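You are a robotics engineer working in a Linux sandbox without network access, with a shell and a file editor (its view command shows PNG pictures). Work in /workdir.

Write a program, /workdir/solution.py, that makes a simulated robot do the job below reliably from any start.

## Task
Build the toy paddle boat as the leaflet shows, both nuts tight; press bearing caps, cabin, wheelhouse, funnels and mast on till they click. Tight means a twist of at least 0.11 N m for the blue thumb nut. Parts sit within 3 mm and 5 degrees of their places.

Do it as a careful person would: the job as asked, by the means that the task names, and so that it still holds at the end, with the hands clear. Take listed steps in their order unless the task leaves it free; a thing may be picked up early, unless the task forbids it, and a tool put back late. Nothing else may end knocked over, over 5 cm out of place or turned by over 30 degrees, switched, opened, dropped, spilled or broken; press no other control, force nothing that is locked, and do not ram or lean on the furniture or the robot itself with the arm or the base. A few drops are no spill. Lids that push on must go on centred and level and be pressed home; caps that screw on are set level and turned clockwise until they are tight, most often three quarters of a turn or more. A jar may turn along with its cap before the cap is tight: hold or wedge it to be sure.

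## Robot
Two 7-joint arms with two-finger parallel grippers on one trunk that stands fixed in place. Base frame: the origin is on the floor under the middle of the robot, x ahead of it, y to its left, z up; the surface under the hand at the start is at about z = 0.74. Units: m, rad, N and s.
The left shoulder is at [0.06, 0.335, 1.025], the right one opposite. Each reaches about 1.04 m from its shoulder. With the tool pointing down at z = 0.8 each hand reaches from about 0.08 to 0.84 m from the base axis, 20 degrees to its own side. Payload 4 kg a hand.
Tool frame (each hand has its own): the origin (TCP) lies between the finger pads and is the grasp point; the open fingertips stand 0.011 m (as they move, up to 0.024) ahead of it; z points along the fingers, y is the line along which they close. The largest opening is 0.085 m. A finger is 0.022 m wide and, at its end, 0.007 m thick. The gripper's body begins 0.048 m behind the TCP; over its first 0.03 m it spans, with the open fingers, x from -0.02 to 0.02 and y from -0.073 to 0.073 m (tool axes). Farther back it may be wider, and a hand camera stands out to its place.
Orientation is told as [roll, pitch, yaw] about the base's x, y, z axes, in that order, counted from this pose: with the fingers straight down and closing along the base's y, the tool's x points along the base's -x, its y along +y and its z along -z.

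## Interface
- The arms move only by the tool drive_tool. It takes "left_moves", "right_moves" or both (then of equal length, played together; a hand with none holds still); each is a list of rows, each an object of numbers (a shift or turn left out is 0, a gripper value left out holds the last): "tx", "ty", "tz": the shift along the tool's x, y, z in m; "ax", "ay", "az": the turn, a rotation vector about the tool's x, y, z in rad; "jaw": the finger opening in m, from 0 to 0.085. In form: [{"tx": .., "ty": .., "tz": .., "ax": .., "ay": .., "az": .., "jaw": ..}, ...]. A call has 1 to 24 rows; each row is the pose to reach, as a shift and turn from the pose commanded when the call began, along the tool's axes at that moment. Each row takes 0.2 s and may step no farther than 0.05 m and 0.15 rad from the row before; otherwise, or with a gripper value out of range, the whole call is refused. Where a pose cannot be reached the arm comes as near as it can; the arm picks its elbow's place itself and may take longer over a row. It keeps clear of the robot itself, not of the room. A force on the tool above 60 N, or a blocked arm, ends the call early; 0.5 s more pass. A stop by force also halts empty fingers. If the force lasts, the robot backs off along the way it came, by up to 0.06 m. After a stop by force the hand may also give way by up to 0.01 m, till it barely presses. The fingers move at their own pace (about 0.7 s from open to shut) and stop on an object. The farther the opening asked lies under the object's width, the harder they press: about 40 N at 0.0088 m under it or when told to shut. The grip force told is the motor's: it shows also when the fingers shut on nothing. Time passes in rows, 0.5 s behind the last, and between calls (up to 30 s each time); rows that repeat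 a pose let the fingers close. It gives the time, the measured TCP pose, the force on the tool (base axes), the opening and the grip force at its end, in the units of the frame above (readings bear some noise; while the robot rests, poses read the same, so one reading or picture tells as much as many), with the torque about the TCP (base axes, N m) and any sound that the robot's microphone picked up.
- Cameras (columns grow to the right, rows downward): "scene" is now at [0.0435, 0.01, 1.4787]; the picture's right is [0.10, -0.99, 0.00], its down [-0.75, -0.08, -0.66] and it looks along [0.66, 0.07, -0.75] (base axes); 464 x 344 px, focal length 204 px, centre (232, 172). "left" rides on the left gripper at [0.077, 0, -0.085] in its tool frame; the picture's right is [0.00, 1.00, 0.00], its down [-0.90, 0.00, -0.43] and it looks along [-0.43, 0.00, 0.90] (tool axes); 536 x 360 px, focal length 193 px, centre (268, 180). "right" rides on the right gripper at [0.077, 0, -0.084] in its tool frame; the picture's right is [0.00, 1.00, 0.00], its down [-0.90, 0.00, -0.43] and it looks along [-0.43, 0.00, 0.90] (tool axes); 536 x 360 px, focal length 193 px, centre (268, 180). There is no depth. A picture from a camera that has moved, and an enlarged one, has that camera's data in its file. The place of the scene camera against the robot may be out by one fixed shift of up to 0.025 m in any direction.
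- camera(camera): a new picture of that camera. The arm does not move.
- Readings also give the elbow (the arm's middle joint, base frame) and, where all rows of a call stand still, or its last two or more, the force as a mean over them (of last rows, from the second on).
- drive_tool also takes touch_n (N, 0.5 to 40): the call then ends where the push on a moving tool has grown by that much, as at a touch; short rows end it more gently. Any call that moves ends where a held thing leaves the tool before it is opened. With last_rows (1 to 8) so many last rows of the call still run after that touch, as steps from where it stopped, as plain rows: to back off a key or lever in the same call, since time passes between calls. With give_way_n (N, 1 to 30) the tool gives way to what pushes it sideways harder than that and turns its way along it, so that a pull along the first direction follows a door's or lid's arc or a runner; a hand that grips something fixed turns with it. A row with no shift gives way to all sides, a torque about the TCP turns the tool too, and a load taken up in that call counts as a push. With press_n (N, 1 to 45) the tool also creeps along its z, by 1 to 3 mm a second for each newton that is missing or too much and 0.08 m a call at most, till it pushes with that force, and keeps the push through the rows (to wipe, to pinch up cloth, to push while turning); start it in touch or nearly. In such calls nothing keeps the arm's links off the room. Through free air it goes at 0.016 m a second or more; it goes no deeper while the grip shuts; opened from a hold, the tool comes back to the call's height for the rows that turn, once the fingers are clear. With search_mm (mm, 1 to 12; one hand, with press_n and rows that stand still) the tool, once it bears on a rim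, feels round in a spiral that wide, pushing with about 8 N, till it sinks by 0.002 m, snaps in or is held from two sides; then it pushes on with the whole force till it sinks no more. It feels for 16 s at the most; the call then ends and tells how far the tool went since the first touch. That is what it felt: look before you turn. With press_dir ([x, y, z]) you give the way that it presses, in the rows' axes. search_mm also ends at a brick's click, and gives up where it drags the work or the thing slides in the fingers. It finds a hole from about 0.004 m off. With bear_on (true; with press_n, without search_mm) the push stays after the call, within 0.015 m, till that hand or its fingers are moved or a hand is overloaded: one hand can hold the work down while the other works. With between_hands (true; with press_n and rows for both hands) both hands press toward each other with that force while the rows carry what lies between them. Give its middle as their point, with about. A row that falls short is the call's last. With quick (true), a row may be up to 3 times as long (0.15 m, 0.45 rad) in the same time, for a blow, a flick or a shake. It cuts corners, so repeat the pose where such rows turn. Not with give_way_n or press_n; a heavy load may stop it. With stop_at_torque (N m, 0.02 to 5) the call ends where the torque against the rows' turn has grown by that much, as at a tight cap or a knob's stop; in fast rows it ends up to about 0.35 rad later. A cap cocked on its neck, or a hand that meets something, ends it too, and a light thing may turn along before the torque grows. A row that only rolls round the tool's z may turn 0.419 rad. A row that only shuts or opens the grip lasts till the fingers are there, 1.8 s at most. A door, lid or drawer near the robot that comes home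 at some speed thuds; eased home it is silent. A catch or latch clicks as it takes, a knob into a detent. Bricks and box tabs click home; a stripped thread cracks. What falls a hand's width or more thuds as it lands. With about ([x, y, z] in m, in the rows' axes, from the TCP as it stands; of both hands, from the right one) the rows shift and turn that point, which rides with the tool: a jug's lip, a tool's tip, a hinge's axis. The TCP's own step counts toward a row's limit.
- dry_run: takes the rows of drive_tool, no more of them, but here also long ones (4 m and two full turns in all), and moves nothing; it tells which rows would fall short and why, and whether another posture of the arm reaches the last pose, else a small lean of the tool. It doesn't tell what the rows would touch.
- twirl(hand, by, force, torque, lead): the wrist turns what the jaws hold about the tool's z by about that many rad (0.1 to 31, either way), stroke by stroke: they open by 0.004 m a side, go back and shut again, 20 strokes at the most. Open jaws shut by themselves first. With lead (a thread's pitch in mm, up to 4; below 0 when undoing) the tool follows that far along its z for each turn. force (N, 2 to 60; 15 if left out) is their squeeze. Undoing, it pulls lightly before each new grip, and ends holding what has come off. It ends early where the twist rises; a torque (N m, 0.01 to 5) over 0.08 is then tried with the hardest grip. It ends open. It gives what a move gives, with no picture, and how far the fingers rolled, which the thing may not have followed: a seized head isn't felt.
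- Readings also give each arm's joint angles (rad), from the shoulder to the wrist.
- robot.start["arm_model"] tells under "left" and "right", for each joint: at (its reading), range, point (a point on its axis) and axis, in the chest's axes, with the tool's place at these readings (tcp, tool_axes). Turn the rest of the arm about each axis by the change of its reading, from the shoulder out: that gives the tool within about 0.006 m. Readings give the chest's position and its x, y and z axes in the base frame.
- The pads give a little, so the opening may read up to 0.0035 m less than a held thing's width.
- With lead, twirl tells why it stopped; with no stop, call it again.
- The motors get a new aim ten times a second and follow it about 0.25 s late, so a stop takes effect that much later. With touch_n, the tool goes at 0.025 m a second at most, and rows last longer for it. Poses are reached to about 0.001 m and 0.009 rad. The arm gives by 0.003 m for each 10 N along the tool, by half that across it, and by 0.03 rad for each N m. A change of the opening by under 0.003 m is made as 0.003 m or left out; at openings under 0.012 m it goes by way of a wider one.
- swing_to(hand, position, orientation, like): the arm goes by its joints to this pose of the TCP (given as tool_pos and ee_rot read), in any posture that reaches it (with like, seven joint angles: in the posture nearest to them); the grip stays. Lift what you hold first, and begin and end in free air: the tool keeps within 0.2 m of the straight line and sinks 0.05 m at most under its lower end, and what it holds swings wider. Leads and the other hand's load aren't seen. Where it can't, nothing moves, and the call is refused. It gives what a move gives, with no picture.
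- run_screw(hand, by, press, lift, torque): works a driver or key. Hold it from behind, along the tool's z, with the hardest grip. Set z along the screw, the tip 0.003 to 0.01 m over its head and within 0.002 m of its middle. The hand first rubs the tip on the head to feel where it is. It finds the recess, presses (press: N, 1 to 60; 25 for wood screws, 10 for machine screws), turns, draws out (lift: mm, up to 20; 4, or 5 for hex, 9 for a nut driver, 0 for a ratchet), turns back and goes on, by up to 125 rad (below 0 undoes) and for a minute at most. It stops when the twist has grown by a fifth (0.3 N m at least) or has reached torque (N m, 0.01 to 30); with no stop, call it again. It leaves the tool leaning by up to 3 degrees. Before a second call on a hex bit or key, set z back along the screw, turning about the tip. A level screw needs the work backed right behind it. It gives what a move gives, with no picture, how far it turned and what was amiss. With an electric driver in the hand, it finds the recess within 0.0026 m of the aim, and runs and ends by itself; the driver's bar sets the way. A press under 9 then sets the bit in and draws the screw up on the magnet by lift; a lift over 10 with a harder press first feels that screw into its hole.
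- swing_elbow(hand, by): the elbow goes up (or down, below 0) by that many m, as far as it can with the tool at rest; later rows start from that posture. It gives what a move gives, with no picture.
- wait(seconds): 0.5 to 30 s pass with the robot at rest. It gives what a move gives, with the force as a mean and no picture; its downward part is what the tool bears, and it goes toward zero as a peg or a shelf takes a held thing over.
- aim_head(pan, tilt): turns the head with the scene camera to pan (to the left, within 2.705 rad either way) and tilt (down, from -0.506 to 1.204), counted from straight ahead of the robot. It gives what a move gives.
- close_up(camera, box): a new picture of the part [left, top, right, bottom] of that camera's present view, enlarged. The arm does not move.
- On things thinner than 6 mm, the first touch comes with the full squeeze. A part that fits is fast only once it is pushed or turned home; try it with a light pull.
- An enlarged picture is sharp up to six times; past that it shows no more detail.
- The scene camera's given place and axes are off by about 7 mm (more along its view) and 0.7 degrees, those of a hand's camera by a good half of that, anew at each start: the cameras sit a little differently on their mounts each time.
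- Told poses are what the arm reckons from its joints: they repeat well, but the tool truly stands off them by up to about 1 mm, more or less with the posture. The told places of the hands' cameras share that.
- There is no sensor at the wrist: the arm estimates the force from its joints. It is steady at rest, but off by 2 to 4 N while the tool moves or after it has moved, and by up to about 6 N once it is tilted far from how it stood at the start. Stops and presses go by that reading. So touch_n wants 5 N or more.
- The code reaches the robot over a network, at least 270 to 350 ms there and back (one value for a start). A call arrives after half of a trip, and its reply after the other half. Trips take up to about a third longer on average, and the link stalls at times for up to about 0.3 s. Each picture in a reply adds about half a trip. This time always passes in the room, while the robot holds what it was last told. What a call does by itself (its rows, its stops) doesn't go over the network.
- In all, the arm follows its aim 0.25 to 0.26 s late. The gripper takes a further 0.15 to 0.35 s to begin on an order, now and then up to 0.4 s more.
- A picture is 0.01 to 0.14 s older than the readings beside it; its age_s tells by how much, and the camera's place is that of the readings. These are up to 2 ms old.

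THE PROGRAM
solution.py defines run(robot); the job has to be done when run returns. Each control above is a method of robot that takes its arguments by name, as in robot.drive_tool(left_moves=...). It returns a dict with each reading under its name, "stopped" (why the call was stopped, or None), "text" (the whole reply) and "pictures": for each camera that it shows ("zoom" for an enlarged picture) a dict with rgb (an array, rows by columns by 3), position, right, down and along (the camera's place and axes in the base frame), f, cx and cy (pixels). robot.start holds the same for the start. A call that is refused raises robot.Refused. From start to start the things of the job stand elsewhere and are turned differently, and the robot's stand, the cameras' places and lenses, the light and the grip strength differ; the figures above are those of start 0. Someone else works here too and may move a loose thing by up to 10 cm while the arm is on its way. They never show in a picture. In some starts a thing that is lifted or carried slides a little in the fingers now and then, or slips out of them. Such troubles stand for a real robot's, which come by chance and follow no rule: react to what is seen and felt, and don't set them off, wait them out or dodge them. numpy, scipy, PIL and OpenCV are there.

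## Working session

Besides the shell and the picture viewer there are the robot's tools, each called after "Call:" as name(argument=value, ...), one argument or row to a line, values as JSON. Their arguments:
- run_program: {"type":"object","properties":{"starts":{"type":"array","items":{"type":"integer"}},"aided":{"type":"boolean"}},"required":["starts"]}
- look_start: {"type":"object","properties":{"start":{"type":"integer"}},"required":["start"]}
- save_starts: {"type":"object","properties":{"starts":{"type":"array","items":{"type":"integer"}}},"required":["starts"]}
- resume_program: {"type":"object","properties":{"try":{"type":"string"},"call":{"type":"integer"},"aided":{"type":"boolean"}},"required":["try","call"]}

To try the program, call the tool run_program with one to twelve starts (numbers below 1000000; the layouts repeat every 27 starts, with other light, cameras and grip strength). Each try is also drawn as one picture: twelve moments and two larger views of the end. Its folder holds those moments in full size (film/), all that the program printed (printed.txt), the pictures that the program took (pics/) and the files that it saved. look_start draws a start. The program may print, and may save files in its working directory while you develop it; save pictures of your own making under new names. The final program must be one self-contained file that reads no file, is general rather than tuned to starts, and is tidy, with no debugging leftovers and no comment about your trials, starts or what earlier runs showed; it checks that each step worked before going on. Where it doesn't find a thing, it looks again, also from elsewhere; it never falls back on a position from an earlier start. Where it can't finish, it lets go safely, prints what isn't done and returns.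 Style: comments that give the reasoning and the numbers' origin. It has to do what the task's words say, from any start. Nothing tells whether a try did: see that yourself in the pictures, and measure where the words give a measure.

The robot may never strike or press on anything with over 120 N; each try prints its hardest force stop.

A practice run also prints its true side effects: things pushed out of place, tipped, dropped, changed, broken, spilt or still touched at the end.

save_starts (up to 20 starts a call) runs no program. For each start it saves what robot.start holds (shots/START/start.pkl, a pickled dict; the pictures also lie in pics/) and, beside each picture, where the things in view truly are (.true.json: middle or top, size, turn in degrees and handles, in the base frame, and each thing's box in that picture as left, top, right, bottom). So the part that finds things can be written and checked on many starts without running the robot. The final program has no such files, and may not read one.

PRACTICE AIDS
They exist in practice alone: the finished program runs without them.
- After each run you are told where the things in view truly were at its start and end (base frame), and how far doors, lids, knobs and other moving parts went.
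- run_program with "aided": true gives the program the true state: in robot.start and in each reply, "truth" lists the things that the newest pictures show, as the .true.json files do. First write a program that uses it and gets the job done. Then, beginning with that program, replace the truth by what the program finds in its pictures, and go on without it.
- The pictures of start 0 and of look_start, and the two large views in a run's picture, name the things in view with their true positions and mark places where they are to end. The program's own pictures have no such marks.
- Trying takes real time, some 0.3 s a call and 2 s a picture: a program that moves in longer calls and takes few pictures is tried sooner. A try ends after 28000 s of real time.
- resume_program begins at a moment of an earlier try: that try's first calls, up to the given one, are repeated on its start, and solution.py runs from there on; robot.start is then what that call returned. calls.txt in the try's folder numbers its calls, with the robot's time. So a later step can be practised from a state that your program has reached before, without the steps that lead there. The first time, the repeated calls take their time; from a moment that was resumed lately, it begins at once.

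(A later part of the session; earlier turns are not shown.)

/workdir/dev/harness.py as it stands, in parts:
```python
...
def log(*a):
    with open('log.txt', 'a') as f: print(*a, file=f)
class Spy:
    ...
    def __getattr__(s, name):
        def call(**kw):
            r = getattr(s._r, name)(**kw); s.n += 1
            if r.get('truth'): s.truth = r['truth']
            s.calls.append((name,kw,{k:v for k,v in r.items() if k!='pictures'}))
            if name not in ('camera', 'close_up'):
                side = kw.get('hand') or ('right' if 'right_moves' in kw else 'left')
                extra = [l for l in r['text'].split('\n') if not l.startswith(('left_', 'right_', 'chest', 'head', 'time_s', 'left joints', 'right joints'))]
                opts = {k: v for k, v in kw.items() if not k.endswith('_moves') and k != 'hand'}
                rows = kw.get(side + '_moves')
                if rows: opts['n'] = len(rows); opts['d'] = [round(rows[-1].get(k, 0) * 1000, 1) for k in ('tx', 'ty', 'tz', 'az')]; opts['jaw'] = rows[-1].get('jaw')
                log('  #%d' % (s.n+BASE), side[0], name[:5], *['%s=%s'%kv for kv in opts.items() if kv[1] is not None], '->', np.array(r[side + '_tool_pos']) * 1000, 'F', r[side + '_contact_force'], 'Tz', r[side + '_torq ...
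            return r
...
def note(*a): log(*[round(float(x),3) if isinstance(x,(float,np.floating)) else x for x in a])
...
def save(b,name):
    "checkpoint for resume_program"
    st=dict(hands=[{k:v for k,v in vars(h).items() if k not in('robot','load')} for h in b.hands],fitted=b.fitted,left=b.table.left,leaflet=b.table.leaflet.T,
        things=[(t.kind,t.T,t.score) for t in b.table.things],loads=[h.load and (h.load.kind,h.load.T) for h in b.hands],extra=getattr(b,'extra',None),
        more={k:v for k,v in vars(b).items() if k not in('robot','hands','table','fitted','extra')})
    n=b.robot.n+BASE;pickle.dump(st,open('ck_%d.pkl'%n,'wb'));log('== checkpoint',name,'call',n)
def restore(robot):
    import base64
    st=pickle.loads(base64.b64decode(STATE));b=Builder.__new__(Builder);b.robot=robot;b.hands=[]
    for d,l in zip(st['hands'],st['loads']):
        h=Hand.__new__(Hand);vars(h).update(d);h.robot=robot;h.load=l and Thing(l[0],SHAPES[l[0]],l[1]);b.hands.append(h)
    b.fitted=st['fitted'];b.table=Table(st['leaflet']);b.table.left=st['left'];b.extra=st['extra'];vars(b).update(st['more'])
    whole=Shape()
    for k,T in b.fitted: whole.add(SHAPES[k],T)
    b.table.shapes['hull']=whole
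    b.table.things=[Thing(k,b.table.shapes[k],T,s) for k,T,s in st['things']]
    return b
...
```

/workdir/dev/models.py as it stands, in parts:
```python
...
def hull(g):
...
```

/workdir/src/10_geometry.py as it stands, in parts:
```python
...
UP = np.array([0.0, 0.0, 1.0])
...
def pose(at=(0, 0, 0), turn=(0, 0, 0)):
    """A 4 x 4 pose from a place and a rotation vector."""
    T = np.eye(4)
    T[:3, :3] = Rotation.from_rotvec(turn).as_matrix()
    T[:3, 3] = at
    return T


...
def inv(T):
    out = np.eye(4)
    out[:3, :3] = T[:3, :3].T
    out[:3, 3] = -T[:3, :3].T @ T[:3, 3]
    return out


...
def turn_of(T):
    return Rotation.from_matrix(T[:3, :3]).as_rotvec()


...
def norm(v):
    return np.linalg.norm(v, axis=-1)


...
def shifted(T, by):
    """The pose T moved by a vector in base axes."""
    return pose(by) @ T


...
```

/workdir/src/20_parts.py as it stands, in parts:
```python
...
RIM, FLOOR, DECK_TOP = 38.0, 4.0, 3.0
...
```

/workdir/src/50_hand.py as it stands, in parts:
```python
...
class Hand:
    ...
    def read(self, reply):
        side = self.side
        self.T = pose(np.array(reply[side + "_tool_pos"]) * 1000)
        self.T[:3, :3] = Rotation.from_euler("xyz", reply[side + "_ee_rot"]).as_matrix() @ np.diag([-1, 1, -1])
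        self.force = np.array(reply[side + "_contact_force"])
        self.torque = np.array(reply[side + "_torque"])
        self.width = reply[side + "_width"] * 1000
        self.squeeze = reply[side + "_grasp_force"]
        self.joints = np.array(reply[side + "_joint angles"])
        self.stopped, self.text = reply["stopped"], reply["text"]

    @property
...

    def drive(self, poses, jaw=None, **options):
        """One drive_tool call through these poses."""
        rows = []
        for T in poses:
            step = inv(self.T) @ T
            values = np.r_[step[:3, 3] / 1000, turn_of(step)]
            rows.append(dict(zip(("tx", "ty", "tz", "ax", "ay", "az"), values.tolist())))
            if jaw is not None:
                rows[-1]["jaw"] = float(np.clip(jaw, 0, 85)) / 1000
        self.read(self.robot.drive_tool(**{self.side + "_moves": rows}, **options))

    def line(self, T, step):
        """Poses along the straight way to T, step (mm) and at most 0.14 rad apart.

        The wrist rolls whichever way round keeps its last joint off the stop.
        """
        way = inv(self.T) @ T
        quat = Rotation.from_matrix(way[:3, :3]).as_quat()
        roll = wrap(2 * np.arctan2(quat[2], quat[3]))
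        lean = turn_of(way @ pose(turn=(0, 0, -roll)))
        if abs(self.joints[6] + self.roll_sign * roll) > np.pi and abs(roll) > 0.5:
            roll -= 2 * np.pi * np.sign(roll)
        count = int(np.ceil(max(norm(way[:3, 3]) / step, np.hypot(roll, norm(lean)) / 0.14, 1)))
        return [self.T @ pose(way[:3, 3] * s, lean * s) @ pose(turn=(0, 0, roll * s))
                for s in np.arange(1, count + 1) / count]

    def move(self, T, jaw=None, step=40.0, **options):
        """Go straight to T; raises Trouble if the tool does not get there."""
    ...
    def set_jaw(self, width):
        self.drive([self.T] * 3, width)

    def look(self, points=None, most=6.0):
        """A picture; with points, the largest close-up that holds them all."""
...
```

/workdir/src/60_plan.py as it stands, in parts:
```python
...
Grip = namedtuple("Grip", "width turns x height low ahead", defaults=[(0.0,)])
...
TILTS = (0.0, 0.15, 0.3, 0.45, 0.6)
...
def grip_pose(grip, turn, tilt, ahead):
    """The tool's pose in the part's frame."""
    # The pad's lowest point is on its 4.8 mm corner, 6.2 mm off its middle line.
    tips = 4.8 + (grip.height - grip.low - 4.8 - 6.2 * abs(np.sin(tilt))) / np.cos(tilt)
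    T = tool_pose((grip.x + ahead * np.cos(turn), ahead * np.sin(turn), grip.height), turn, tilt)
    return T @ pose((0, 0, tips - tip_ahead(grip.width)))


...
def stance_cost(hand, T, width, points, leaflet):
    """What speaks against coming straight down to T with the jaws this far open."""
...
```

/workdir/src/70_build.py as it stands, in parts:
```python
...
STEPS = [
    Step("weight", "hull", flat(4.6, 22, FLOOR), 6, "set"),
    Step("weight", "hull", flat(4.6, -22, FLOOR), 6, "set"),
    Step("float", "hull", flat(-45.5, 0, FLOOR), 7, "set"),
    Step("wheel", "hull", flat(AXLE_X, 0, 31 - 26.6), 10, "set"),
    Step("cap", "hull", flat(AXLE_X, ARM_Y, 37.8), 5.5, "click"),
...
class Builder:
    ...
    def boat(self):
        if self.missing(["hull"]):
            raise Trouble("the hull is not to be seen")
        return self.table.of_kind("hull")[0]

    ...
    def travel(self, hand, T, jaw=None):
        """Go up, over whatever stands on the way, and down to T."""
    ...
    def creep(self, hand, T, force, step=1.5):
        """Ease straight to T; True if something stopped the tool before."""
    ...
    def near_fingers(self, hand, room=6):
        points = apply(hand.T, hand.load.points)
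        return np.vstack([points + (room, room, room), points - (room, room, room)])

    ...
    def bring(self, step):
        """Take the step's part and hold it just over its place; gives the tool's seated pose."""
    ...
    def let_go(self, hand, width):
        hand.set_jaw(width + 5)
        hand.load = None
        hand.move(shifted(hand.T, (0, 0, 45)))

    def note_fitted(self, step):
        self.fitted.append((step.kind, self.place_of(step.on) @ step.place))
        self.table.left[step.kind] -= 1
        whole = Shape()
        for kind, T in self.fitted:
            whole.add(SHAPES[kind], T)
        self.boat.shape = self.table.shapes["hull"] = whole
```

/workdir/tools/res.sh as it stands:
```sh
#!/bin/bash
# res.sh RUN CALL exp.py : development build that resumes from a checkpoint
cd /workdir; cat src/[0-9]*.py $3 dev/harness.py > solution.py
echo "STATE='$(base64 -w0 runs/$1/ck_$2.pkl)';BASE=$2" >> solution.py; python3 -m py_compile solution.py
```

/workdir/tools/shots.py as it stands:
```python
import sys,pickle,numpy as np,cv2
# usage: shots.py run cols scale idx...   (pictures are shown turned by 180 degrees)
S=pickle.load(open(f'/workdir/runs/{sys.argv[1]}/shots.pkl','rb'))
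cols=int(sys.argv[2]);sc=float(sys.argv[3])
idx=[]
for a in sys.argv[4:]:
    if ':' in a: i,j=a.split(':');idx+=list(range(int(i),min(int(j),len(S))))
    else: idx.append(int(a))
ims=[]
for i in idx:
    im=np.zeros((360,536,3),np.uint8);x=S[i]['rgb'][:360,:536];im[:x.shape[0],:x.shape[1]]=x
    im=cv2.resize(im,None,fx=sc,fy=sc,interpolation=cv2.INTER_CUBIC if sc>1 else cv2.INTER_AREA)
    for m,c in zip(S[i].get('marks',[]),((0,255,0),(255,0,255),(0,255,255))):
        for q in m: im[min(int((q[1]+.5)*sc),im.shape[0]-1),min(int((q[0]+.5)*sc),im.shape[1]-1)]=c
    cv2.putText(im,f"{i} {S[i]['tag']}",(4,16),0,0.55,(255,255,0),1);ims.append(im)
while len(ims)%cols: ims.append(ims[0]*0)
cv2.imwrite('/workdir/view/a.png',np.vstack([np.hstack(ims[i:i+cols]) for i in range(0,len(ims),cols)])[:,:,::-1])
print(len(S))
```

```bash
cd /workdir; grep -v '  #' runs/013_start2/log.txt; sed -n '/checkpoint survey/,/checkpoint weight/p' runs/013_start2/log.txt | grep '  #' | cut -c1-200
```

```text
== checkpoint survey call 34
plan weight left 4.0 24.0 36.0 tilt 0.15 yaw -0.0 0.039
inspect weight [(0.821, array([-0.32, -0.08, -0.07]), np.float64(-2.2206322490011102e-09))]
load weight 0.91 [-0.34 -0.02  0.03] [-0.08 -1.67  0.  ] [0.16 0.12 0.14]
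boat 0.85 [663.48  38.29 739.06] -1.793 [-0.46 -1.15  0.17] [ 1.39 -1.48]
load weight 0.86 [ 0.03 -0.01  0.11] [-1.24 -0.58 -0.  ] [0.18 0.1  0.3 ]
base 0.8 [ 0.    0.12 -0.02] [-0.11 -0.39 -0.63]
off [ 0.27 -2.04  9.46] [-1.96  1.87 -2.16]
depth [ 0.57 -0.54  0.76]
== checkpoint weight call 52
plan weight left 2.9 24.0 36.0 tilt 0.0 yaw -0.262 -0.484
inspect weight [(0.851, array([-0.25,  0.12,  0.26]), np.float64(-3.645358494920223e-08))]
load weight 0.93 [ 0.02  0.05 -0.03] [-1.86 -2.96  0.  ] [0.18 0.13 0.14]
boat 0.81 [663.89  37.98 739.62] -1.792 [ 0.41 -0.31 -0.38] [ 1.43 -3.28]
load weight 0.88 [ 0.02 -0.    0.03] [-0.19 -0.17 -0.  ] [0.19 0.13 0.27]
base 0.75 [-0.03  0.1  -0.1 ] [-0.19  0.09 -0.35]
off [-0.74 -0.08  8.77] [ 1.6  -3.61  3.17]
depth [ 0.56 -0.28  0.97]
== checkpoint weight call 70
plan float left 4.8 35.7 47.7 tilt 0.0 yaw -1.384 -1.792
inspect float [(0.672, array([-0.39, -0.09, -0.47]), np.float64(1.7484069131573532))]
load float 0.85 [-1.32  0.01  0.01] [ 4.    1.88 -4.33] [0.14 0.17 0.13]
boat 0.73 [663.74  38.14 739.29] -1.793 [-0.15  0.16 -0.71] [-1.81 -1.05]
load float 0.89 [ 0.31 -0.05  0.58] [-1.1   0.79 -2.67] [0.11 0.16 0.21]
base 0.8 [ 0.11  0.35 -0.01] [-0.16 -0.04  0.88]
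off [-0.01 -0.44 10.56] [-4.9  -3.54  0.66]
depth [ 0.09 -0.34  0.76]
== checkpoint float call 88
plan wheel left 4.5 48.4 60.4 tilt 0.0 yaw -1.447 -1.793
inspect wheel [(0.79, array([ 0.01, -0.07,  0.14]), np.float64(1.692707375663461))]
load wheel 0.76 [-0.25  0.21  0.02] [ 0.17 -2.25 13.42] [0.15 0.19 0.12]
boat 0.8 [663.87  37.5  740.13] -1.791 [ 0.13 -0.64  0.13] [-1.24 -1.19]
load wheel 0.77 [0.12 0.03 0.05] [ 0.37 -1.15 -0.04] [0.11 0.17 0.2 ]
base 0.88 [-0.09  0.03 -0.03] [-0.21  0.04 -0.03]
off [ 0.42 -0.15 13.13] [-2.   -0.71 -1.51]
depth [-0.28  0.15 -0.17]
== checkpoint wheel call 106
plan cap left 5.9 29.8 41.8 tilt 0.15 yaw 0.12 -0.22
inspect cap [(0.735, array([-0.06, -0.11, -0.29]), np.float64(1.6964159360686295))]
load cap 0.77 [-0.22 -0.   -0.01] [-0.05 -0.67 -2.89] [0.17 0.4  0.15]
boat 0.81 [663.43  37.53 739.44] -1.794 [-0.44  0.04 -0.56] [ 3.09 -2.01]
load cap 0.62 [-0.15  0.   -0.23] [ 0.19 -0.26  0.39] [0.2  0.15 0.33]
base 0.77 [ 0.31 -0.17  0.01] [ 0.37 -0.02  1.32]
off [ 0.35 -0.1   8.02] [-3.15  0.82  5.2 ]
== checkpoint cap over call 120
  #35 r drive n=11 d=[-105.0, 339.9, 74.5, 1.4] -> [ 519.8 -430.4 1009. ] F [0.0, -0.4, 1.4] Tz -0.09 w 85.1 0.0  
  #36 l drive n=7 d=[103.1, 84.1, 179.0, 0.6] jaw=0.06 -> [641.4 347.  842.7] F [-1.6, 0.9, 2.4] Tz 0.1 w 60.5 0.2  
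  #37 picture 18 zoom 1.7
  #38 picture 19 zoom 6.0
  #39 l drive n=3 d=[-8.5, 0.0, 52.3, -5.6] jaw=0.036 -> [640.1 347.3 789.8] F [-0.9, 3.2, 3.3] Tz -0.1 w 36.4 0.1  
  #40 l drive touch_n=7 n=6 d=[-2.4, -0.1, 15.9, 5.5] -> [640.1 347.1 774.3] F [0.3, 2.4, 3.9] Tz 0.09 w 36.4 0.2  
  #41 l drive n=3 d=[0.0, 0.0, 0.0, 0.0] jaw=0.013 -> [640.1 347.1 774.3] F [0.2, 2.4, 3.9] Tz 0.09 w 24.1 51.2  
  #42 picture 20 zoom 6.0
  #43 l drive n=3 d=[9.9, 0.1, -66.4, 0.0] -> [640.4 347.5 841.4] F [0.9, 0.9, 2.0] Tz -0.03 w 24.1 51.3  
  #44 l drive n=10 d=[41.8, 317.4, 6.9, -42.3] -> [681.3  30.5 840.7] F [0.2, 1.4, 0.0] Tz -0.02 w 24.1 51.0  
  #45 l drive n=2 d=[-5.2, 0.6, 35.6, 2.3] -> [681.6  30.3 804.3] F [-1.5, 0.5, 2.6] Tz -0.05 w 24.1 50.8  
  #46 picture 21 zoom 1.4
  #47 picture 22 zoom 4.8
  #48 l drive n=2 d=[-3.1, 1.3, 17.7, 6.1] -> [681.5  27.  786.8] F [0.3, 0.8, 1.1] Tz 0.12 w 24.1 50.9  
  #49 l drive touch_n=5 n=10 d=[-1.9, -2.1, 11.8, -1.9] -> [681.8  28.5 778.1] F [-1.0, -1.0, 5.4] Tz -0.18 w 24.1 51.4 stopped in row 9 (left hand): the force on the tool changed by as much as was as
  #50 l drive n=3 d=[0.0, 0.0, 0.0, 0.0] jaw=0.029 -> [681.7  28.5 778.1] F [-0.9, -1.1, 5.1] Tz -0.19 w 29.7 0.0  
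  #51 l drive n=3 d=[6.6, 0.1, -44.5, 0.0] -> [681.6  28.9 823.5] F [0.9, 2.0, 1.3] Tz -0.02 w 29.7 0.0  
  #52 picture 23 zoom 6.0
```

```bash
cd /workdir && python3 tools/shots.py 013_start2 3 1 20 21 22 34 35 40 44 45 46
```

```text
47
```

View /workdir/view/a.png

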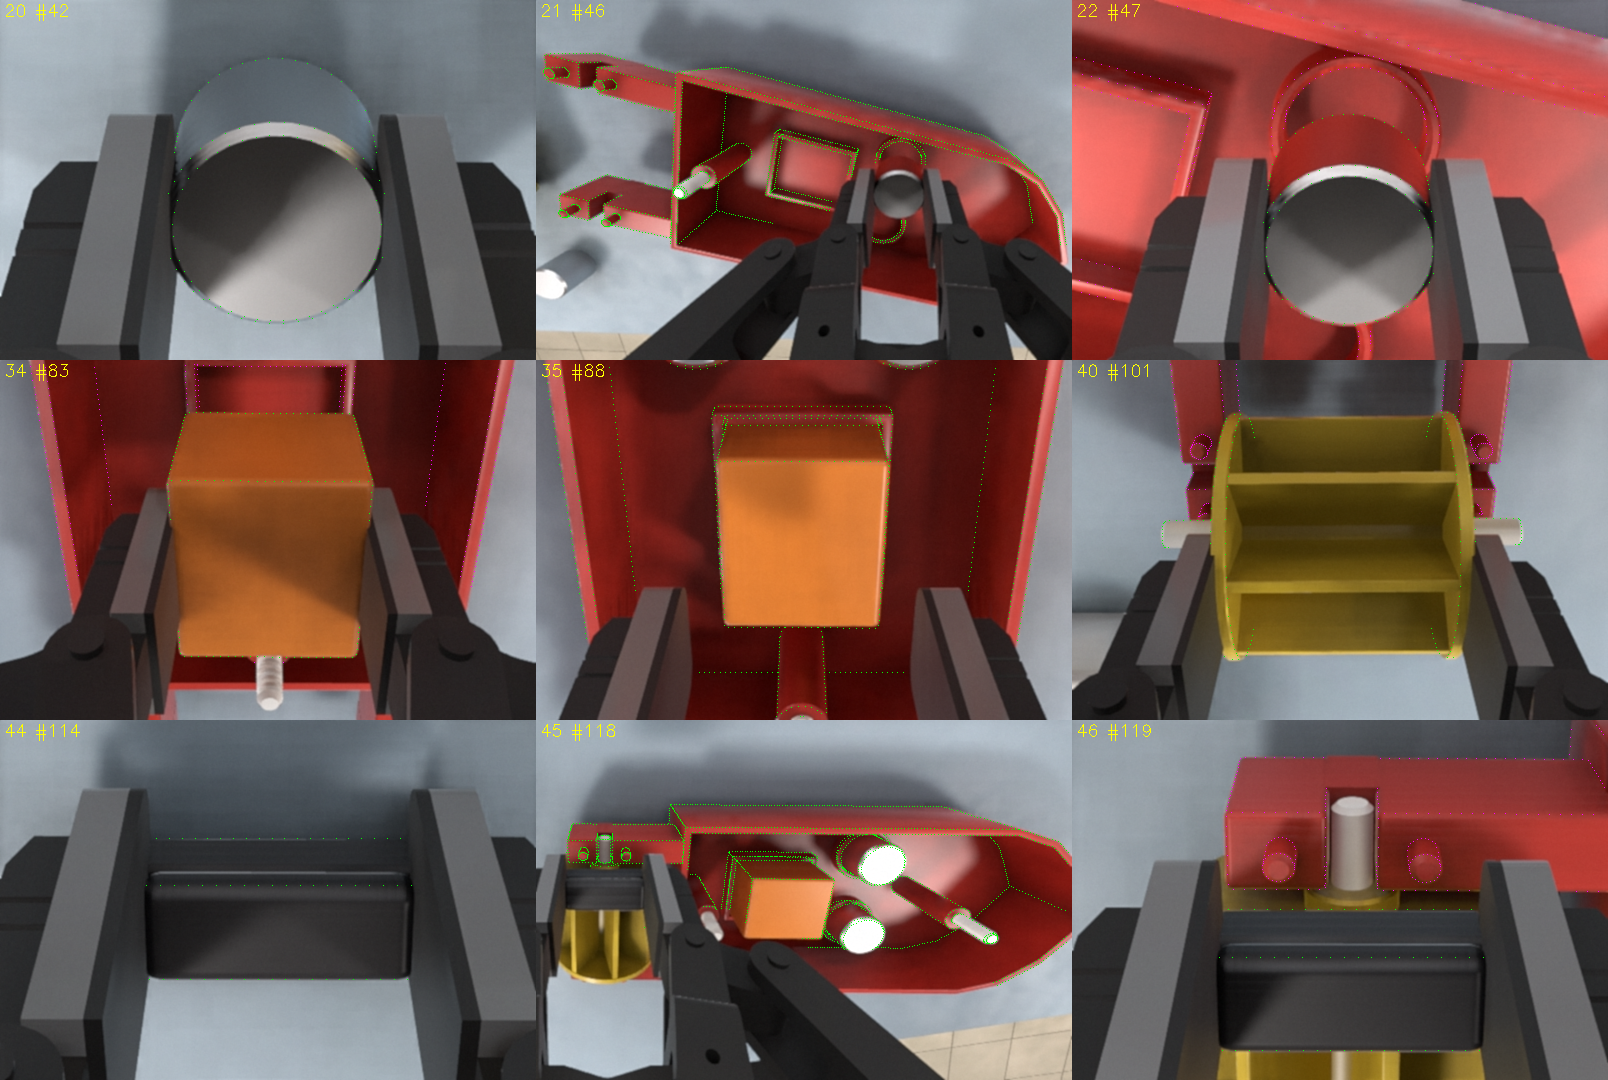

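```bash
cd /workdir && cat > dev/e7.py <<'E'
def run(robot):
    b=restore(robot);h=b.hands[0];seated,=b.extra
    h.move(shifted(seated,(0,0,25)))
    def raw(d,n=2):
        T=h.T.copy();h.drive([T@pose(d)]*n);return (inv(T)@h.T)[:3,3]
    log('zero',raw((0,0,0)),raw((0,0,0)))
    for ax in range(3):
        o=[]
        for s in (.3,.3,.3,-.3,-.3,-.3,1,1,-1,-1,3,-3):
            d=np.zeros(3);d[ax]=s;o.append('%s:%s'%(s,np.round(raw(d),1)))
        log('axis',ax,*o)
    o=[]
    for k in range(4):
        h.move(shifted(seated,(0,0,25)));o.append(h.at-seated[:3,3]);h.move(shifted(seated,(0,0,9)));o.append(h.at-seated[:3,3])
    log('updown',*o)
    b.creep(h,shifted(seated,(0,0,-2.5)),5);note('depth',h.at-seated[:3,3])
    h.look(b.near_fingers(h,20))
    for f in (8,12,16,22,30,40):
        h.drive([h.T]*6,press_n=f,press_dir=list(h.T[:3,:3].T@-UP));note('press',f,h.at-seated[:3,3],h.text[-300:] if f==8 else '')
        h.look(b.near_fingers(h,20))
        if 'click' in h.text: break
    b.let_go(h,30);h.look(b.boat.points)
E
tools/res.sh 013_start2 120 dev/e7.py
```

```text
(no output)
```

Call:
resume_program(
  try="013_start2",
  call=120,
)

```text
start 2: the program ran to its end; ended at 293 s after 65 calls; force stops 0; side effects: none; picture: runs/014_start2/film.png
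truly, at the start (base frame, m): red boat hull middle [0.67, 0.065, 0.767], turned -103.0 degrees; steel ballast weight middle [0.592, 0.254, 0.75], turned -86.0 degrees; steel ballast weight middle [0.643, 0.347, 0.75], turned -86.0 degrees; orange float block middle [0.583, 0.412, 0.754], turned -80.0 degrees; yellow paddle wheel middle [0.676, 0.274, 0.766], turned -83.0 degrees; cream deck middle [0.799, -0.216, 0.747], turned -104.0 degrees; green sailor middle [0.567, -0.202, 0.758], turned -99.0 degrees; purple sailor middle [0.55, -0.276, 0.758], turned -98.0 degrees; orange life ring middle [0.582, -0.151, 0.745], turned -82.0 degrees; black bearing cap middle [0.663, 0.424, 0.746], turned -83.0 degrees; black bearing cap middle [0.713, 0.357, 0.746], turned -77.0 degrees; blue thumb nut middle [0.687, -0.139, 0.749], turned -72.0 degrees; blue thumb nut middle [0.698, -0.181, 0.749], turned -107.0 degrees; white cabin middle [0.796, 0.266, 0.761], turned -103.0 degrees; blue wheelhouse middle [0.836, 0.415, 0.757], turned -144.0 degrees; red funnel middle [0.647, -0.278, 0.759], turned -62.0 degrees
truly, at the end (base frame, m): red boat hull middle [0.669, 0.064, 0.767], turned -104.0 degrees; steel ballast weight middle [0.64, 0.039, 0.754], turned -101.0 degrees; steel ballast weight middle [0.683, 0.028, 0.754], turned -85.0 degrees; orange float block middle [0.673, 0.082, 0.758], turned -104.0 degrees; yellow paddle wheel middle [0.694, 0.176, 0.771], turned -104.0 degrees; cream deck middle [0.799, -0.216, 0.747], turned -104.0 degrees; green sailor middle [0.567, -0.202, 0.758], turned -99.0 degrees; purple sailor middle [0.55, -0.276, 0.758], turned -98.0 degrees; orange life ring middle [0.582, -0.151, 0.745], turned -82.0 degrees; black bearing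 cap middle [0.73, 0.167, 0.785], turned -102.0 degrees; black bearing cap middle [0.713, 0.357, 0.746], turned -77.0 degrees; blue thumb nut middle [0.687, -0.139, 0.749], turned -72.0 degrees; blue thumb nut middle [0.698, -0.181, 0.749], turned -107.0 degrees; white cabin middle [0.796, 0.266, 0.761], turned -103.0 degrees; blue wheelhouse middle [0.836, 0.415, 0.757], turned -144.0 degrees; red funnel middle [0.647, -0.278, 0.759], turned -62.0 degrees
```

```bash
cd /workdir && grep -v '  #' runs/014_start2/log.txt | cut -c1-500; grep press_n runs/014_start2/log.txt | sed 's/press_dir=[^]]*]//' | cut -c1-250;  python3 tools/shots.py 014_start2 4 .7 0:8
```

```text
zero [-0.02 -0.    0.1 ] [ 0.02  0.   -0.1 ]
axis 0 0.3:[-0.  -0.   0.1] 0.3:[ 0.9 -0.2  0.3] 0.3:[ 0.   0.  -0.2] -0.3:[-0.  -0.   0.1] -0.3:[0. 0. 0.] -0.3:[-0.8  0.3 -0.4] 1:[ 0.8 -0.5  0.4] 1:[ 1.2 -0.3  0.2] -1:[-1.1  0.5 -0.6] -1:[-0.8  0.3  0.1] 3:[ 2.8 -0.6  0.6] -3:[-2.7 -0.1 -1.1]
axis 1 0.3:[-0.  -0.   0.3] 0.3:[0.4 0.8 0.3] 0.3:[-0.  -0.1 -0.1] -0.3:[0. 0. 0.] -0.3:[0. 0. 0.] -0.3:[-0.3 -1.  -0.2] 1:[0.4 1.1 0.3] 1:[0.2 1.  0. ] -1:[-0.6 -1.1 -0.1] -1:[-0.1 -0.9 -0.3] 3:[0.1 3.2 0.2] -3:[ 0.4 -3.1 -0. ]
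axis 2 0.3:[-0.1  0.1 -0. ] 0.3:[-0.2  0.1  1.1] 0.3:[0. 0. 0.] -0.3:[0. 0. 0.] -0.3:[0. 0. 0.] -0.3:[ 0.2  0.  -1.3] 1:[-0.3 -0.2  1.1] 1:[ 0. -0.  1.] -1:[ 0.2  0.2 -1.1] -1:[-0.1  0.2 -0.9] 3:[-0.6 -0.2  3.4] -3:[ 0.7 -0.  -3.4]
updown [-0.05  0.2  24.12] [-0.05 -0.3  10.22] [-0.45  0.1  23.82] [ 0.05 -0.2   9.22] [ 0.25  0.5  24.82] [-0.05 -0.4   9.42] [-0.45 -0.3  25.12] [0.75 0.3  8.92]
depth [-0.25  0.5   1.12]
press 8 [ 1.05 -0.    0.82] les: [-0.246, 0.346, -0.019, 1.56, -0.019, 1.134, 0.239]
right_elbow: [0.1969, -0.3699, 1.4208]
left joints allow a turn about the tool's z of: [3.491, -3.491]
chest position: [-0.0002, 0.0, 1.0248]
chest axes: [[1.0, 0.0, 0.0002], [0.0, 1.0, 0.0], [-0.0002, 0.0, 1.0]]
head pan, tilt: [0.129, 0.862]
press 12 [1.55 0.4  0.12] 
press 16 [ 2.35  2.   -1.98] 
press 22 [ 3.55  4.8  -4.48] 
press 30 [ 4.65  0.8  -7.48] 
press 40 [ 4.85  0.9  -7.68] 
  #170 l drive press_n=8  n=6 d=[0.0, 0.0, 0.0, 0.0] -> [731.7 167.7 805.4] F [-1.7, 0.2, 7.8] Tz 0.23 w 30.1 56.1  
  #172 l drive press_n=12  n=6 d=[0.0, 0.0, 0.0, 0.0] -> [732.2 168.1 804.7] F [-2.4, 1.1, 11.8] Tz 0.25 w 30.1 55.8  
  #174 l drive press_n=16  n=6 d=[0.0, 0.0, 0.0, 0.0] -> [733.  169.7 802.6] F [-2.7, 3.0, 15.8] Tz 0.05 w 30.1 55.8  
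  #176 l drive press_n=22  n=6 d=[0.0, 0.0, 0.0, 0.0] -> [734.2 172.5 800.1] F [-1.8, 4.3, 20.3] Tz 0.15 w 30.1 55.7  
  #178 l drive press_n=30  n=6 d=[0.0, 0.0, 0.0, 0.0] -> [735.3 168.5 797.1] F [-3.7, 5.0, 30.3] Tz 0.09 w 30.1 55.6  
  #180 l drive press_n=40  n=6 d=[0.0, 0.0, 0.0, 0.0] -> [735.5 168.6 796.9] F [-8.2, 6.7, 40.6] Tz -0.02 w 30.1 55.5  
8
```

View /workdir/view/a.png

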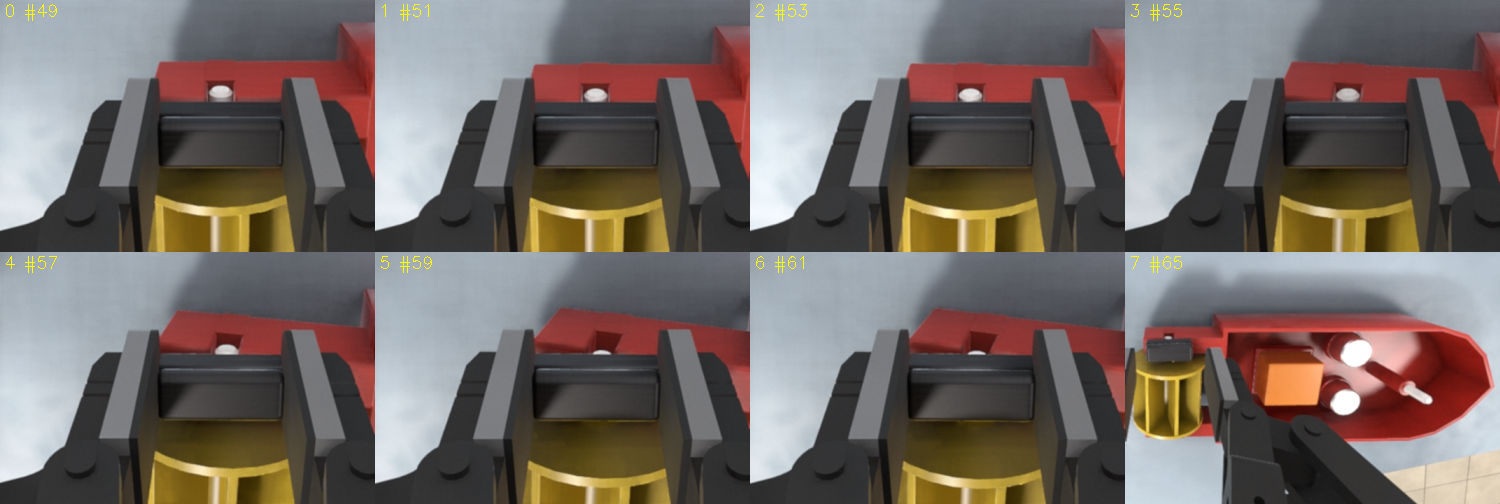

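```bash
cd /workdir && python3 - <<'E'
s=open('src/50_hand.py').read()
a=s.index("    def drive(");b=s.index("    def line(")
s=s[:a]+'''    def drive(self, poses, jaw=None, **options):
        """One drive_tool call through these poses."""
        rows = []
        for T in poses:
            step = inv(self.aim) @ T
            values = np.r_[step[:3, 3] / 1000, turn_of(step)]
            rows.append(dict(zip(("tx", "ty", "tz", "ax", "ay", "az"), values.tolist())))
            if jaw is not None:
                rows[-1]["jaw"] = float(np.clip(jaw, 0, 85)) / 1000
        self.read(self.robot.drive_tool(**{self.side + "_moves": rows}, **options))
        # Rows count from the commanded pose, which isn't told. The tool lands within some 0.4 mm
        # of it, so after a plain move the last row tells more about it than the reading does.
        miss = inv(poses[-1]) @ self.T
        if not self.stopped and "press_n" not in options and norm(miss[:3, 3]) < 1.8 and norm(turn_of(miss)) < 0.012:
            self.aim = poses[-1] @ pose(0.4 * miss[:3, 3], 0.4 * turn_of(miss))

'''+s[b:]
s=s.replace("""        self.force = np.array(reply[side + "_contact_force"])""","""        self.aim = self.T
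        self.force = np.array(reply[side + "_contact_force"])""")
s=s.replace("way = inv(self.T) @ T\n        quat","way = inv(self.aim) @ T\n        quat").replace("return [self.T @ pose(way[:3, 3] * s","return [self.aim @ pose(way[:3, 3] * s")
s=s.replace("self.drive([self.T] * 3, width)","""aim = self.aim
        self.drive([aim] * 3, width)
        self.aim = aim

    def press(self, force, rows=6, **options):
        \"\"\"Push straight down with this force; True if something clicked.\"\"\"
        self.drive([self.aim] * rows, press_n=force, press_dir=(-self.T[2, :3]).tolist(), **options)
        return "click" in self.sound""")
s=s.replace("""self.stopped, self.text = reply["stopped"], reply["text"]""","""self.stopped, self.text = reply["stopped"], reply["text"]
        self.sound = self.text""")
open('src/50_hand.py','w').write(s)
s=open('src/70_build.py').read()
s+='''
    def hold_bow(self, hand):
        """Bear down inside the bow: the stern's arms overhang, and a push on them tips the hull."""
        boat = self.boat
        points, leaflet = boat.points, self.table.leaflet.points
        stances = [boat.T @ grip_pose(Grip(0, None, 68, FLOOR + 5, FLOOR), turn, tilt, 0)
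                   for turn in ROUND for tilt in TILTS[:3]]
        T = min(stances, key=lambda T: stance_cost(hand, T, 0, points, leaflet) + 6 * np.arccos(-T[2, 2]))
        self.travel(hand, shifted(T, (0, 0, 70)), jaw=0)
        hand.move(shifted(T, (0, 0, 5)))
        self.creep(hand, shifted(T, (0, 0, -3)), 5)
        hand.press(18, bear_on=True)
'''
open('src/70_build.py','w').write(s)
s=open('dev/harness.py').read()
s=s.replace("h.robot=robot;h.load=","h.robot=robot;h.aim=d.get('aim',d['T']);h.load=").replace("if not k.endswith('_moves') and k != 'hand'}","if not k.endswith('_moves') and k not in('hand','press_dir')}")
open('dev/harness.py','w').write(s)
E
cat > dev/e7.py <<'E'
def click(b,h,seated):
    b.creep(h,shifted(seated,(0,0,-2.5)),5);note('depth',h.at-seated[:3,3])
    for f in (8,12,16,22,30,40):
        c=h.press(f);note('press',f,h.at-seated[:3,3])
        if c: break
    h.look(b.near_fingers(h,20))
def run(robot):
    b=restore(robot);h,r=b.hands;seated,=b.extra
    b.hold_bow(r)
    click(b,h,seated)
    b.let_go(h,30);b.note_fitted(STEPS[4]);h.look(b.boat.points)
    use=b.use;b.use=lambda h:None
    h,plan,seated=b.bring(STEPS[5]);click(b,h,seated);b.let_go(h,30);b.note_fitted(STEPS[5]);h.look(b.boat.points)
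    del b.use
    r.move(shifted(r.T,(0,0,70)));save(b,'caps')
    st=STEPS[6]
    h,plan,seated=b.bring(st);b.creep(h,shifted(seated,(0,0,-2.5)),5);note('depth',h.at-seated[:3,3]);b.let_go(h,plan.grip.width);b.note_fitted(st);h.look(b.boat.points);save(b,'deck')
    h,plan,seated=b.bring(STEPS[7]);b.extra=(seated,);save(b,'nut over')
E
tools/res.sh 013_start2 120 dev/e7.py
```

```text
(no output)
```

Call:
resume_program(
  try="013_start2",
  call=120,
)

```text
start 2: the program ran to its end; ended at 333 s after 74 calls; force stops 0; side effects: boat nut0 is still touched; picture: runs/015_start2/film.png
truly, at the start (base frame, m): red boat hull middle [0.67, 0.065, 0.767], turned -103.0 degrees; steel ballast weight middle [0.592, 0.254, 0.75], turned -86.0 degrees; steel ballast weight middle [0.643, 0.347, 0.75], turned -86.0 degrees; orange float block middle [0.583, 0.412, 0.754], turned -80.0 degrees; yellow paddle wheel middle [0.676, 0.274, 0.766], turned -83.0 degrees; cream deck middle [0.799, -0.216, 0.747], turned -104.0 degrees; green sailor middle [0.567, -0.202, 0.758], turned -99.0 degrees; purple sailor middle [0.55, -0.276, 0.758], turned -98.0 degrees; orange life ring middle [0.582, -0.151, 0.745], turned -82.0 degrees; black bearing cap middle [0.663, 0.424, 0.746], turned -83.0 degrees; black bearing cap middle [0.713, 0.357, 0.746], turned -77.0 degrees; blue thumb nut middle [0.687, -0.139, 0.749], turned -72.0 degrees; blue thumb nut middle [0.698, -0.181, 0.749], turned -107.0 degrees; white cabin middle [0.796, 0.266, 0.761], turned -103.0 degrees; blue wheelhouse middle [0.836, 0.415, 0.757], turned -144.0 degrees; red funnel middle [0.647, -0.278, 0.759], turned -62.0 degrees
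truly, at the end (base frame, m): red boat hull middle [0.672, 0.065, 0.767], turned -103.0 degrees; steel ballast weight middle [0.644, 0.039, 0.754], turned -100.0 degrees; steel ballast weight middle [0.686, 0.029, 0.754], turned -84.0 degrees; orange float block middle [0.676, 0.082, 0.758], turned -103.0 degrees; yellow paddle wheel middle [0.697, 0.176, 0.771], turned -103.0 degrees; cream deck middle [0.774, 0.014, 0.747], turned -105.0 degrees; green sailor middle [0.567, -0.202, 0.758], turned -99.0 degrees; orange life ring middle [0.582, -0.151, 0.745], turned -82.0 degrees; black bearing cap middle [0.774, 0.166, 0.746], turned -95.0 degrees; black bearing cap middle [0.663, 0.184, 0.784], turned -103.0 degrees; blue thumb nut middle [0.657, 0.001, 0.803], turned -85.0 degrees; blue thumb nut middle [0.698, -0.181, 0.749], turned -107.0 degrees; white cabin middle [0.796, 0.266, 0.761], turned -103.0 degrees; blue wheelhouse middle [0.836, 0.415, 0.757], turned -144.0 degrees; red funnel middle [0.647, -0.278, 0.759], turned -62.0 degrees; red funnel middle [0.737, -0.356, 0.759], turned -86.0 degrees
solution.py:1270: RuntimeWarning: invalid value encountered in arccos
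  T = min(stances, key=lambda T: stance_cost(hand, T, 0, points, leaflet) + 6 * np.arccos(-T[2, 2]))
```

```bash
cd /workdir && head -42 runs/015_start2/log.txt | cut -c1-260; grep -v '  #' runs/015_start2/log.txt | tail -22
```

```text
  #121 r drive n=14 d=[111.8, -400.8, 184.1, 1795.6] jaw=0.0 -> [648.7 -27.6 837.1] F [1.5, -1.4, 1.0] Tz -0.1 w 0.0 41.7  
  #122 r drive n=3 d=[0.4, 0.0, 64.6, -0.4] -> [649.1 -29.6 773.1] F [2.3, 0.4, 0.9] Tz -0.07 w 0.0 42.6  
  #123 r drive touch_n=5 n=7 d=[-0.3, 0.3, 8.0, 0.4] -> [648.5 -28.9 767.1] F [1.1, -0.2, 2.4] Tz -0.08 w 0.0 46.0 stopped in row 7 (right hand): the force on the tool changed by as much as was asked; the commanded pose now lies on the row's line, as far along
  #124 r drive press_n=18 bear_on=True n=6 d=[0.0, 0.0, 0.0, 0.0] -> [649.9 -27.9 767.1] F [-2.6, -1.8, 17.3] Tz -0.12 w 0.0 46.0  
  #125 l drive touch_n=5 n=9 d=[-2.0, -0.0, 10.3, 5.6] -> [730.5 167.7 810.1] F [-1.2, 0.7, 2.8] Tz -0.1 w 30.1 55.4 stopped in row 6 (left hand): the force on the tool changed by as much as was asked; the commanded pose now lies on the row's line, as far alon
depth [-0.15 -0.    5.52]
  #126 l drive press_n=8 n=6 d=[0.0, 0.0, 0.0, 0.0] -> [730.9 167.5 810.1] F [-3.1, 1.2, 8.7] Tz -0.09 w 30.1 55.7  
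press 8 [ 0.25 -0.2   5.52]
  #127 l drive press_n=12 n=6 d=[0.0, 0.0, 0.0, 0.0] -> [731.9 167.5 810.3] F [-3.4, 1.7, 12.1] Tz -0.07 w 30.1 55.5  
press 12 [ 1.25 -0.2   5.72]
  #128 l drive press_n=16 n=6 d=[0.0, 0.0, 0.0, 0.0] -> [732.3 167.4 810.3] F [-4.7, 1.2, 15.6] Tz -0.05 w 30.1 55.7  
press 16 [ 1.65 -0.3   5.72]
  #129 l drive press_n=22 n=6 d=[0.0, 0.0, 0.0, 0.0] -> [733.  167.1 810.2] F [-6.5, 2.9, 22.2] Tz -0.02 w 30.1 55.4  
press 22 [ 2.35 -0.6   5.62]
  #130 l drive press_n=30 n=6 d=[0.0, 0.0, 0.0, 0.0] -> [734.4 166.6 809.9] F [-8.6, 3.2, 30.2] Tz -0.03 w 30.1 55.5  
press 30 [ 3.75 -1.1   5.32]
  #131 l drive press_n=40 n=6 d=[0.0, 0.0, 0.0, 0.0] -> [738.  165.9 806.3] F [-5.2, 2.1, 35.8] Tz 0.15 w 30.1 55.8  
press 40 [ 7.35 -1.8   1.72]
  #12 picture 0 zoom 4.0
  #133 l drive n=3 d=[0.0, 0.0, 0.0, 0.0] jaw=0.035 -> [740.4 165.3 803.7] F [-1.7, 0.4, 2.2] Tz 0.03 w 34.7 0.1  
  #134 l drive n=3 d=[10.0, 0.2, -41.3, 0.0] -> [733.5 166.8 818. ] F [0.6, 0.4, 2.4] Tz 0.11 w 34.7 0.0  
  #135 l drive n=2 d=[11.8, 0.0, -29.2, -0.9] -> [740.7 165.4 849.2] F [-0.3, 0.3, 0.9] Tz 0.01 w 34.7 0.1  
  #16 picture 1 zoom 1.9
plan cap left 4.0 29.8 41.8 tilt 0.0 yaw 0.219 -0.223
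  #137 l drive n=6 d=[-72.3, -179.0, -3.6, -435.4] jaw=0.06 -> [710.  354.7 839.2] F [-0.7, 1.4, 1.9] Tz 0.16 w 59.5 0.1  
  #138 l drive n=2 d=[-0.3, -0.4, 2.9, -1.9] -> [710.1 355.8 836.4] F [0.0, 1.9, 3.0] Tz -0.01 w 59.5 0.1  
  #19 picture 2 zoom 1.3
  #20 picture 3 zoom 6.0
inspect cap [(0.803, array([ 0.07,  0.04, -0.31]), np.float64(1.790874353054978))]
  #141 l drive n=3 d=[-0.4, -0.0, 56.6, -2.7] jaw=0.0418 -> [709.3 355.7 779.9] F [-0.9, 1.4, 1.5] Tz 0.25 w 41.6 0.0  
  #142 l drive touch_n=7 n=5 d=[-0.0, 0.0, 13.9, 1.4] -> [709.5 355.7 765.4] F [1.3, 2.0, 3.0] Tz 0.13 w 41.6 0.0  
  #143 l drive n=3 d=[0.0, 0.0, 0.0, 0.0] jaw=0.0188 -> [709.3 355.7 765.1] F [1.3, 1.7, 2.9] Tz 0.12 w 30.1 55.9  
  #24 picture 4 zoom 6.0
load cap 0.52 [-0.57 -0.05 -0.05] [-0.17  0.28 -1.6 ] [0.18 0.17 0.15]
  #145 l drive n=3 d=[-0.1, -0.0, -73.2, -2.1] -> [709.7 355.4 838.9] F [-0.3, 1.2, 1.2] Tz 0.17 w 30.1 55.6  
  #146 l drive n=6 d=[-89.7, 154.8, 0.3, 446.5] -> [655.5 184.  839. ] F [-0.1, 1.0, 0.2] Tz -0.08 w 30.1 55.9  
  #147 l drive n=2 d=[0.2, -0.3, 7.5, -1.1] -> [656.6 184.4 830.8] F [-1.3, -0.2, 1.5] Tz -0.01 w 30.1 56.2  
  #28 picture 5 zoom 1.7
boat 0.84 [665.21  38.53 739.56] -1.782 [ 1.78  1.   -0.44] [ 1.51 -2.29]
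  #29 picture 6 zoom 5.6
load cap 0.9 [-0.19 -0.   -0.51] [ 0.03 -0.19  0.15] [0.21 0.13 0.3 ]
base 0.79 [-0.07  0.   -0.1 ] [-0.41 -0.04 -0.23]
press 16 [-0.07 -0.03  1.2 ]
press 22 [ 0.03 -0.13  0.3 ]
press 30 [ 1.63 -0.03 -0.1 ]
press 40 [ 3.33 -0.13 -1.5 ]
== checkpoint caps call 164
plan deck right 6.1 61.9 73.9 tilt 0.45 yaw -0.238 -0.211
inspect deck [(0.886, array([0.  , 0.09, 0.1 ]), np.float64(-1.8082119267731591))]
load deck 0.9 [-0.39 -0.   -0.04] [1.95 1.05 2.05] [0.13 0.14 0.11]
boat 0.47 [670.71  43.12 740.07] -1.762 [5.5  4.59 0.07] [ 0.3  -0.51]
load deck 0.91 [ 0.05  0.03 -0.03] [-0.03  0.64 -0.68] [0.12 0.11 0.15]
base 0.64 [-0.13  0.05 -0.  ] [-0.01 -0.01  0.87]
off [-0.79  0.34 18.28] [-2.94  0.19  4.06]
depth [-0.49  0.34 15.98]
== checkpoint deck call 181
plan nut right 6.3 21.4 33.4 tilt 0.0 yaw 1.047 0.856
inspect nut [(0.723, array([ 0.02,  0.12, -0.06]), np.float64(-7.320768301418223e-09))]
load nut 0.75 [-0.19 -0.01  0.02] [1.52 0.09 0.  ] [0.15 0.18 0.14]
boat 0.5 [665.53  37.78 736.82] -1.8 [-5.18 -5.34 -3.18] [-0.36 -1.06]
load nut 0.8 [0.02 0.   0.14] [-0.29  0.02 -0.  ] [0.16 0.17 0.28]
base 0.0 [0. 0. 0.] [0. 0. 0.]
off [-0.11 -0.7  15.93] [ 0.08 -2.08  0.51]
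== checkpoint nut over call 194
```

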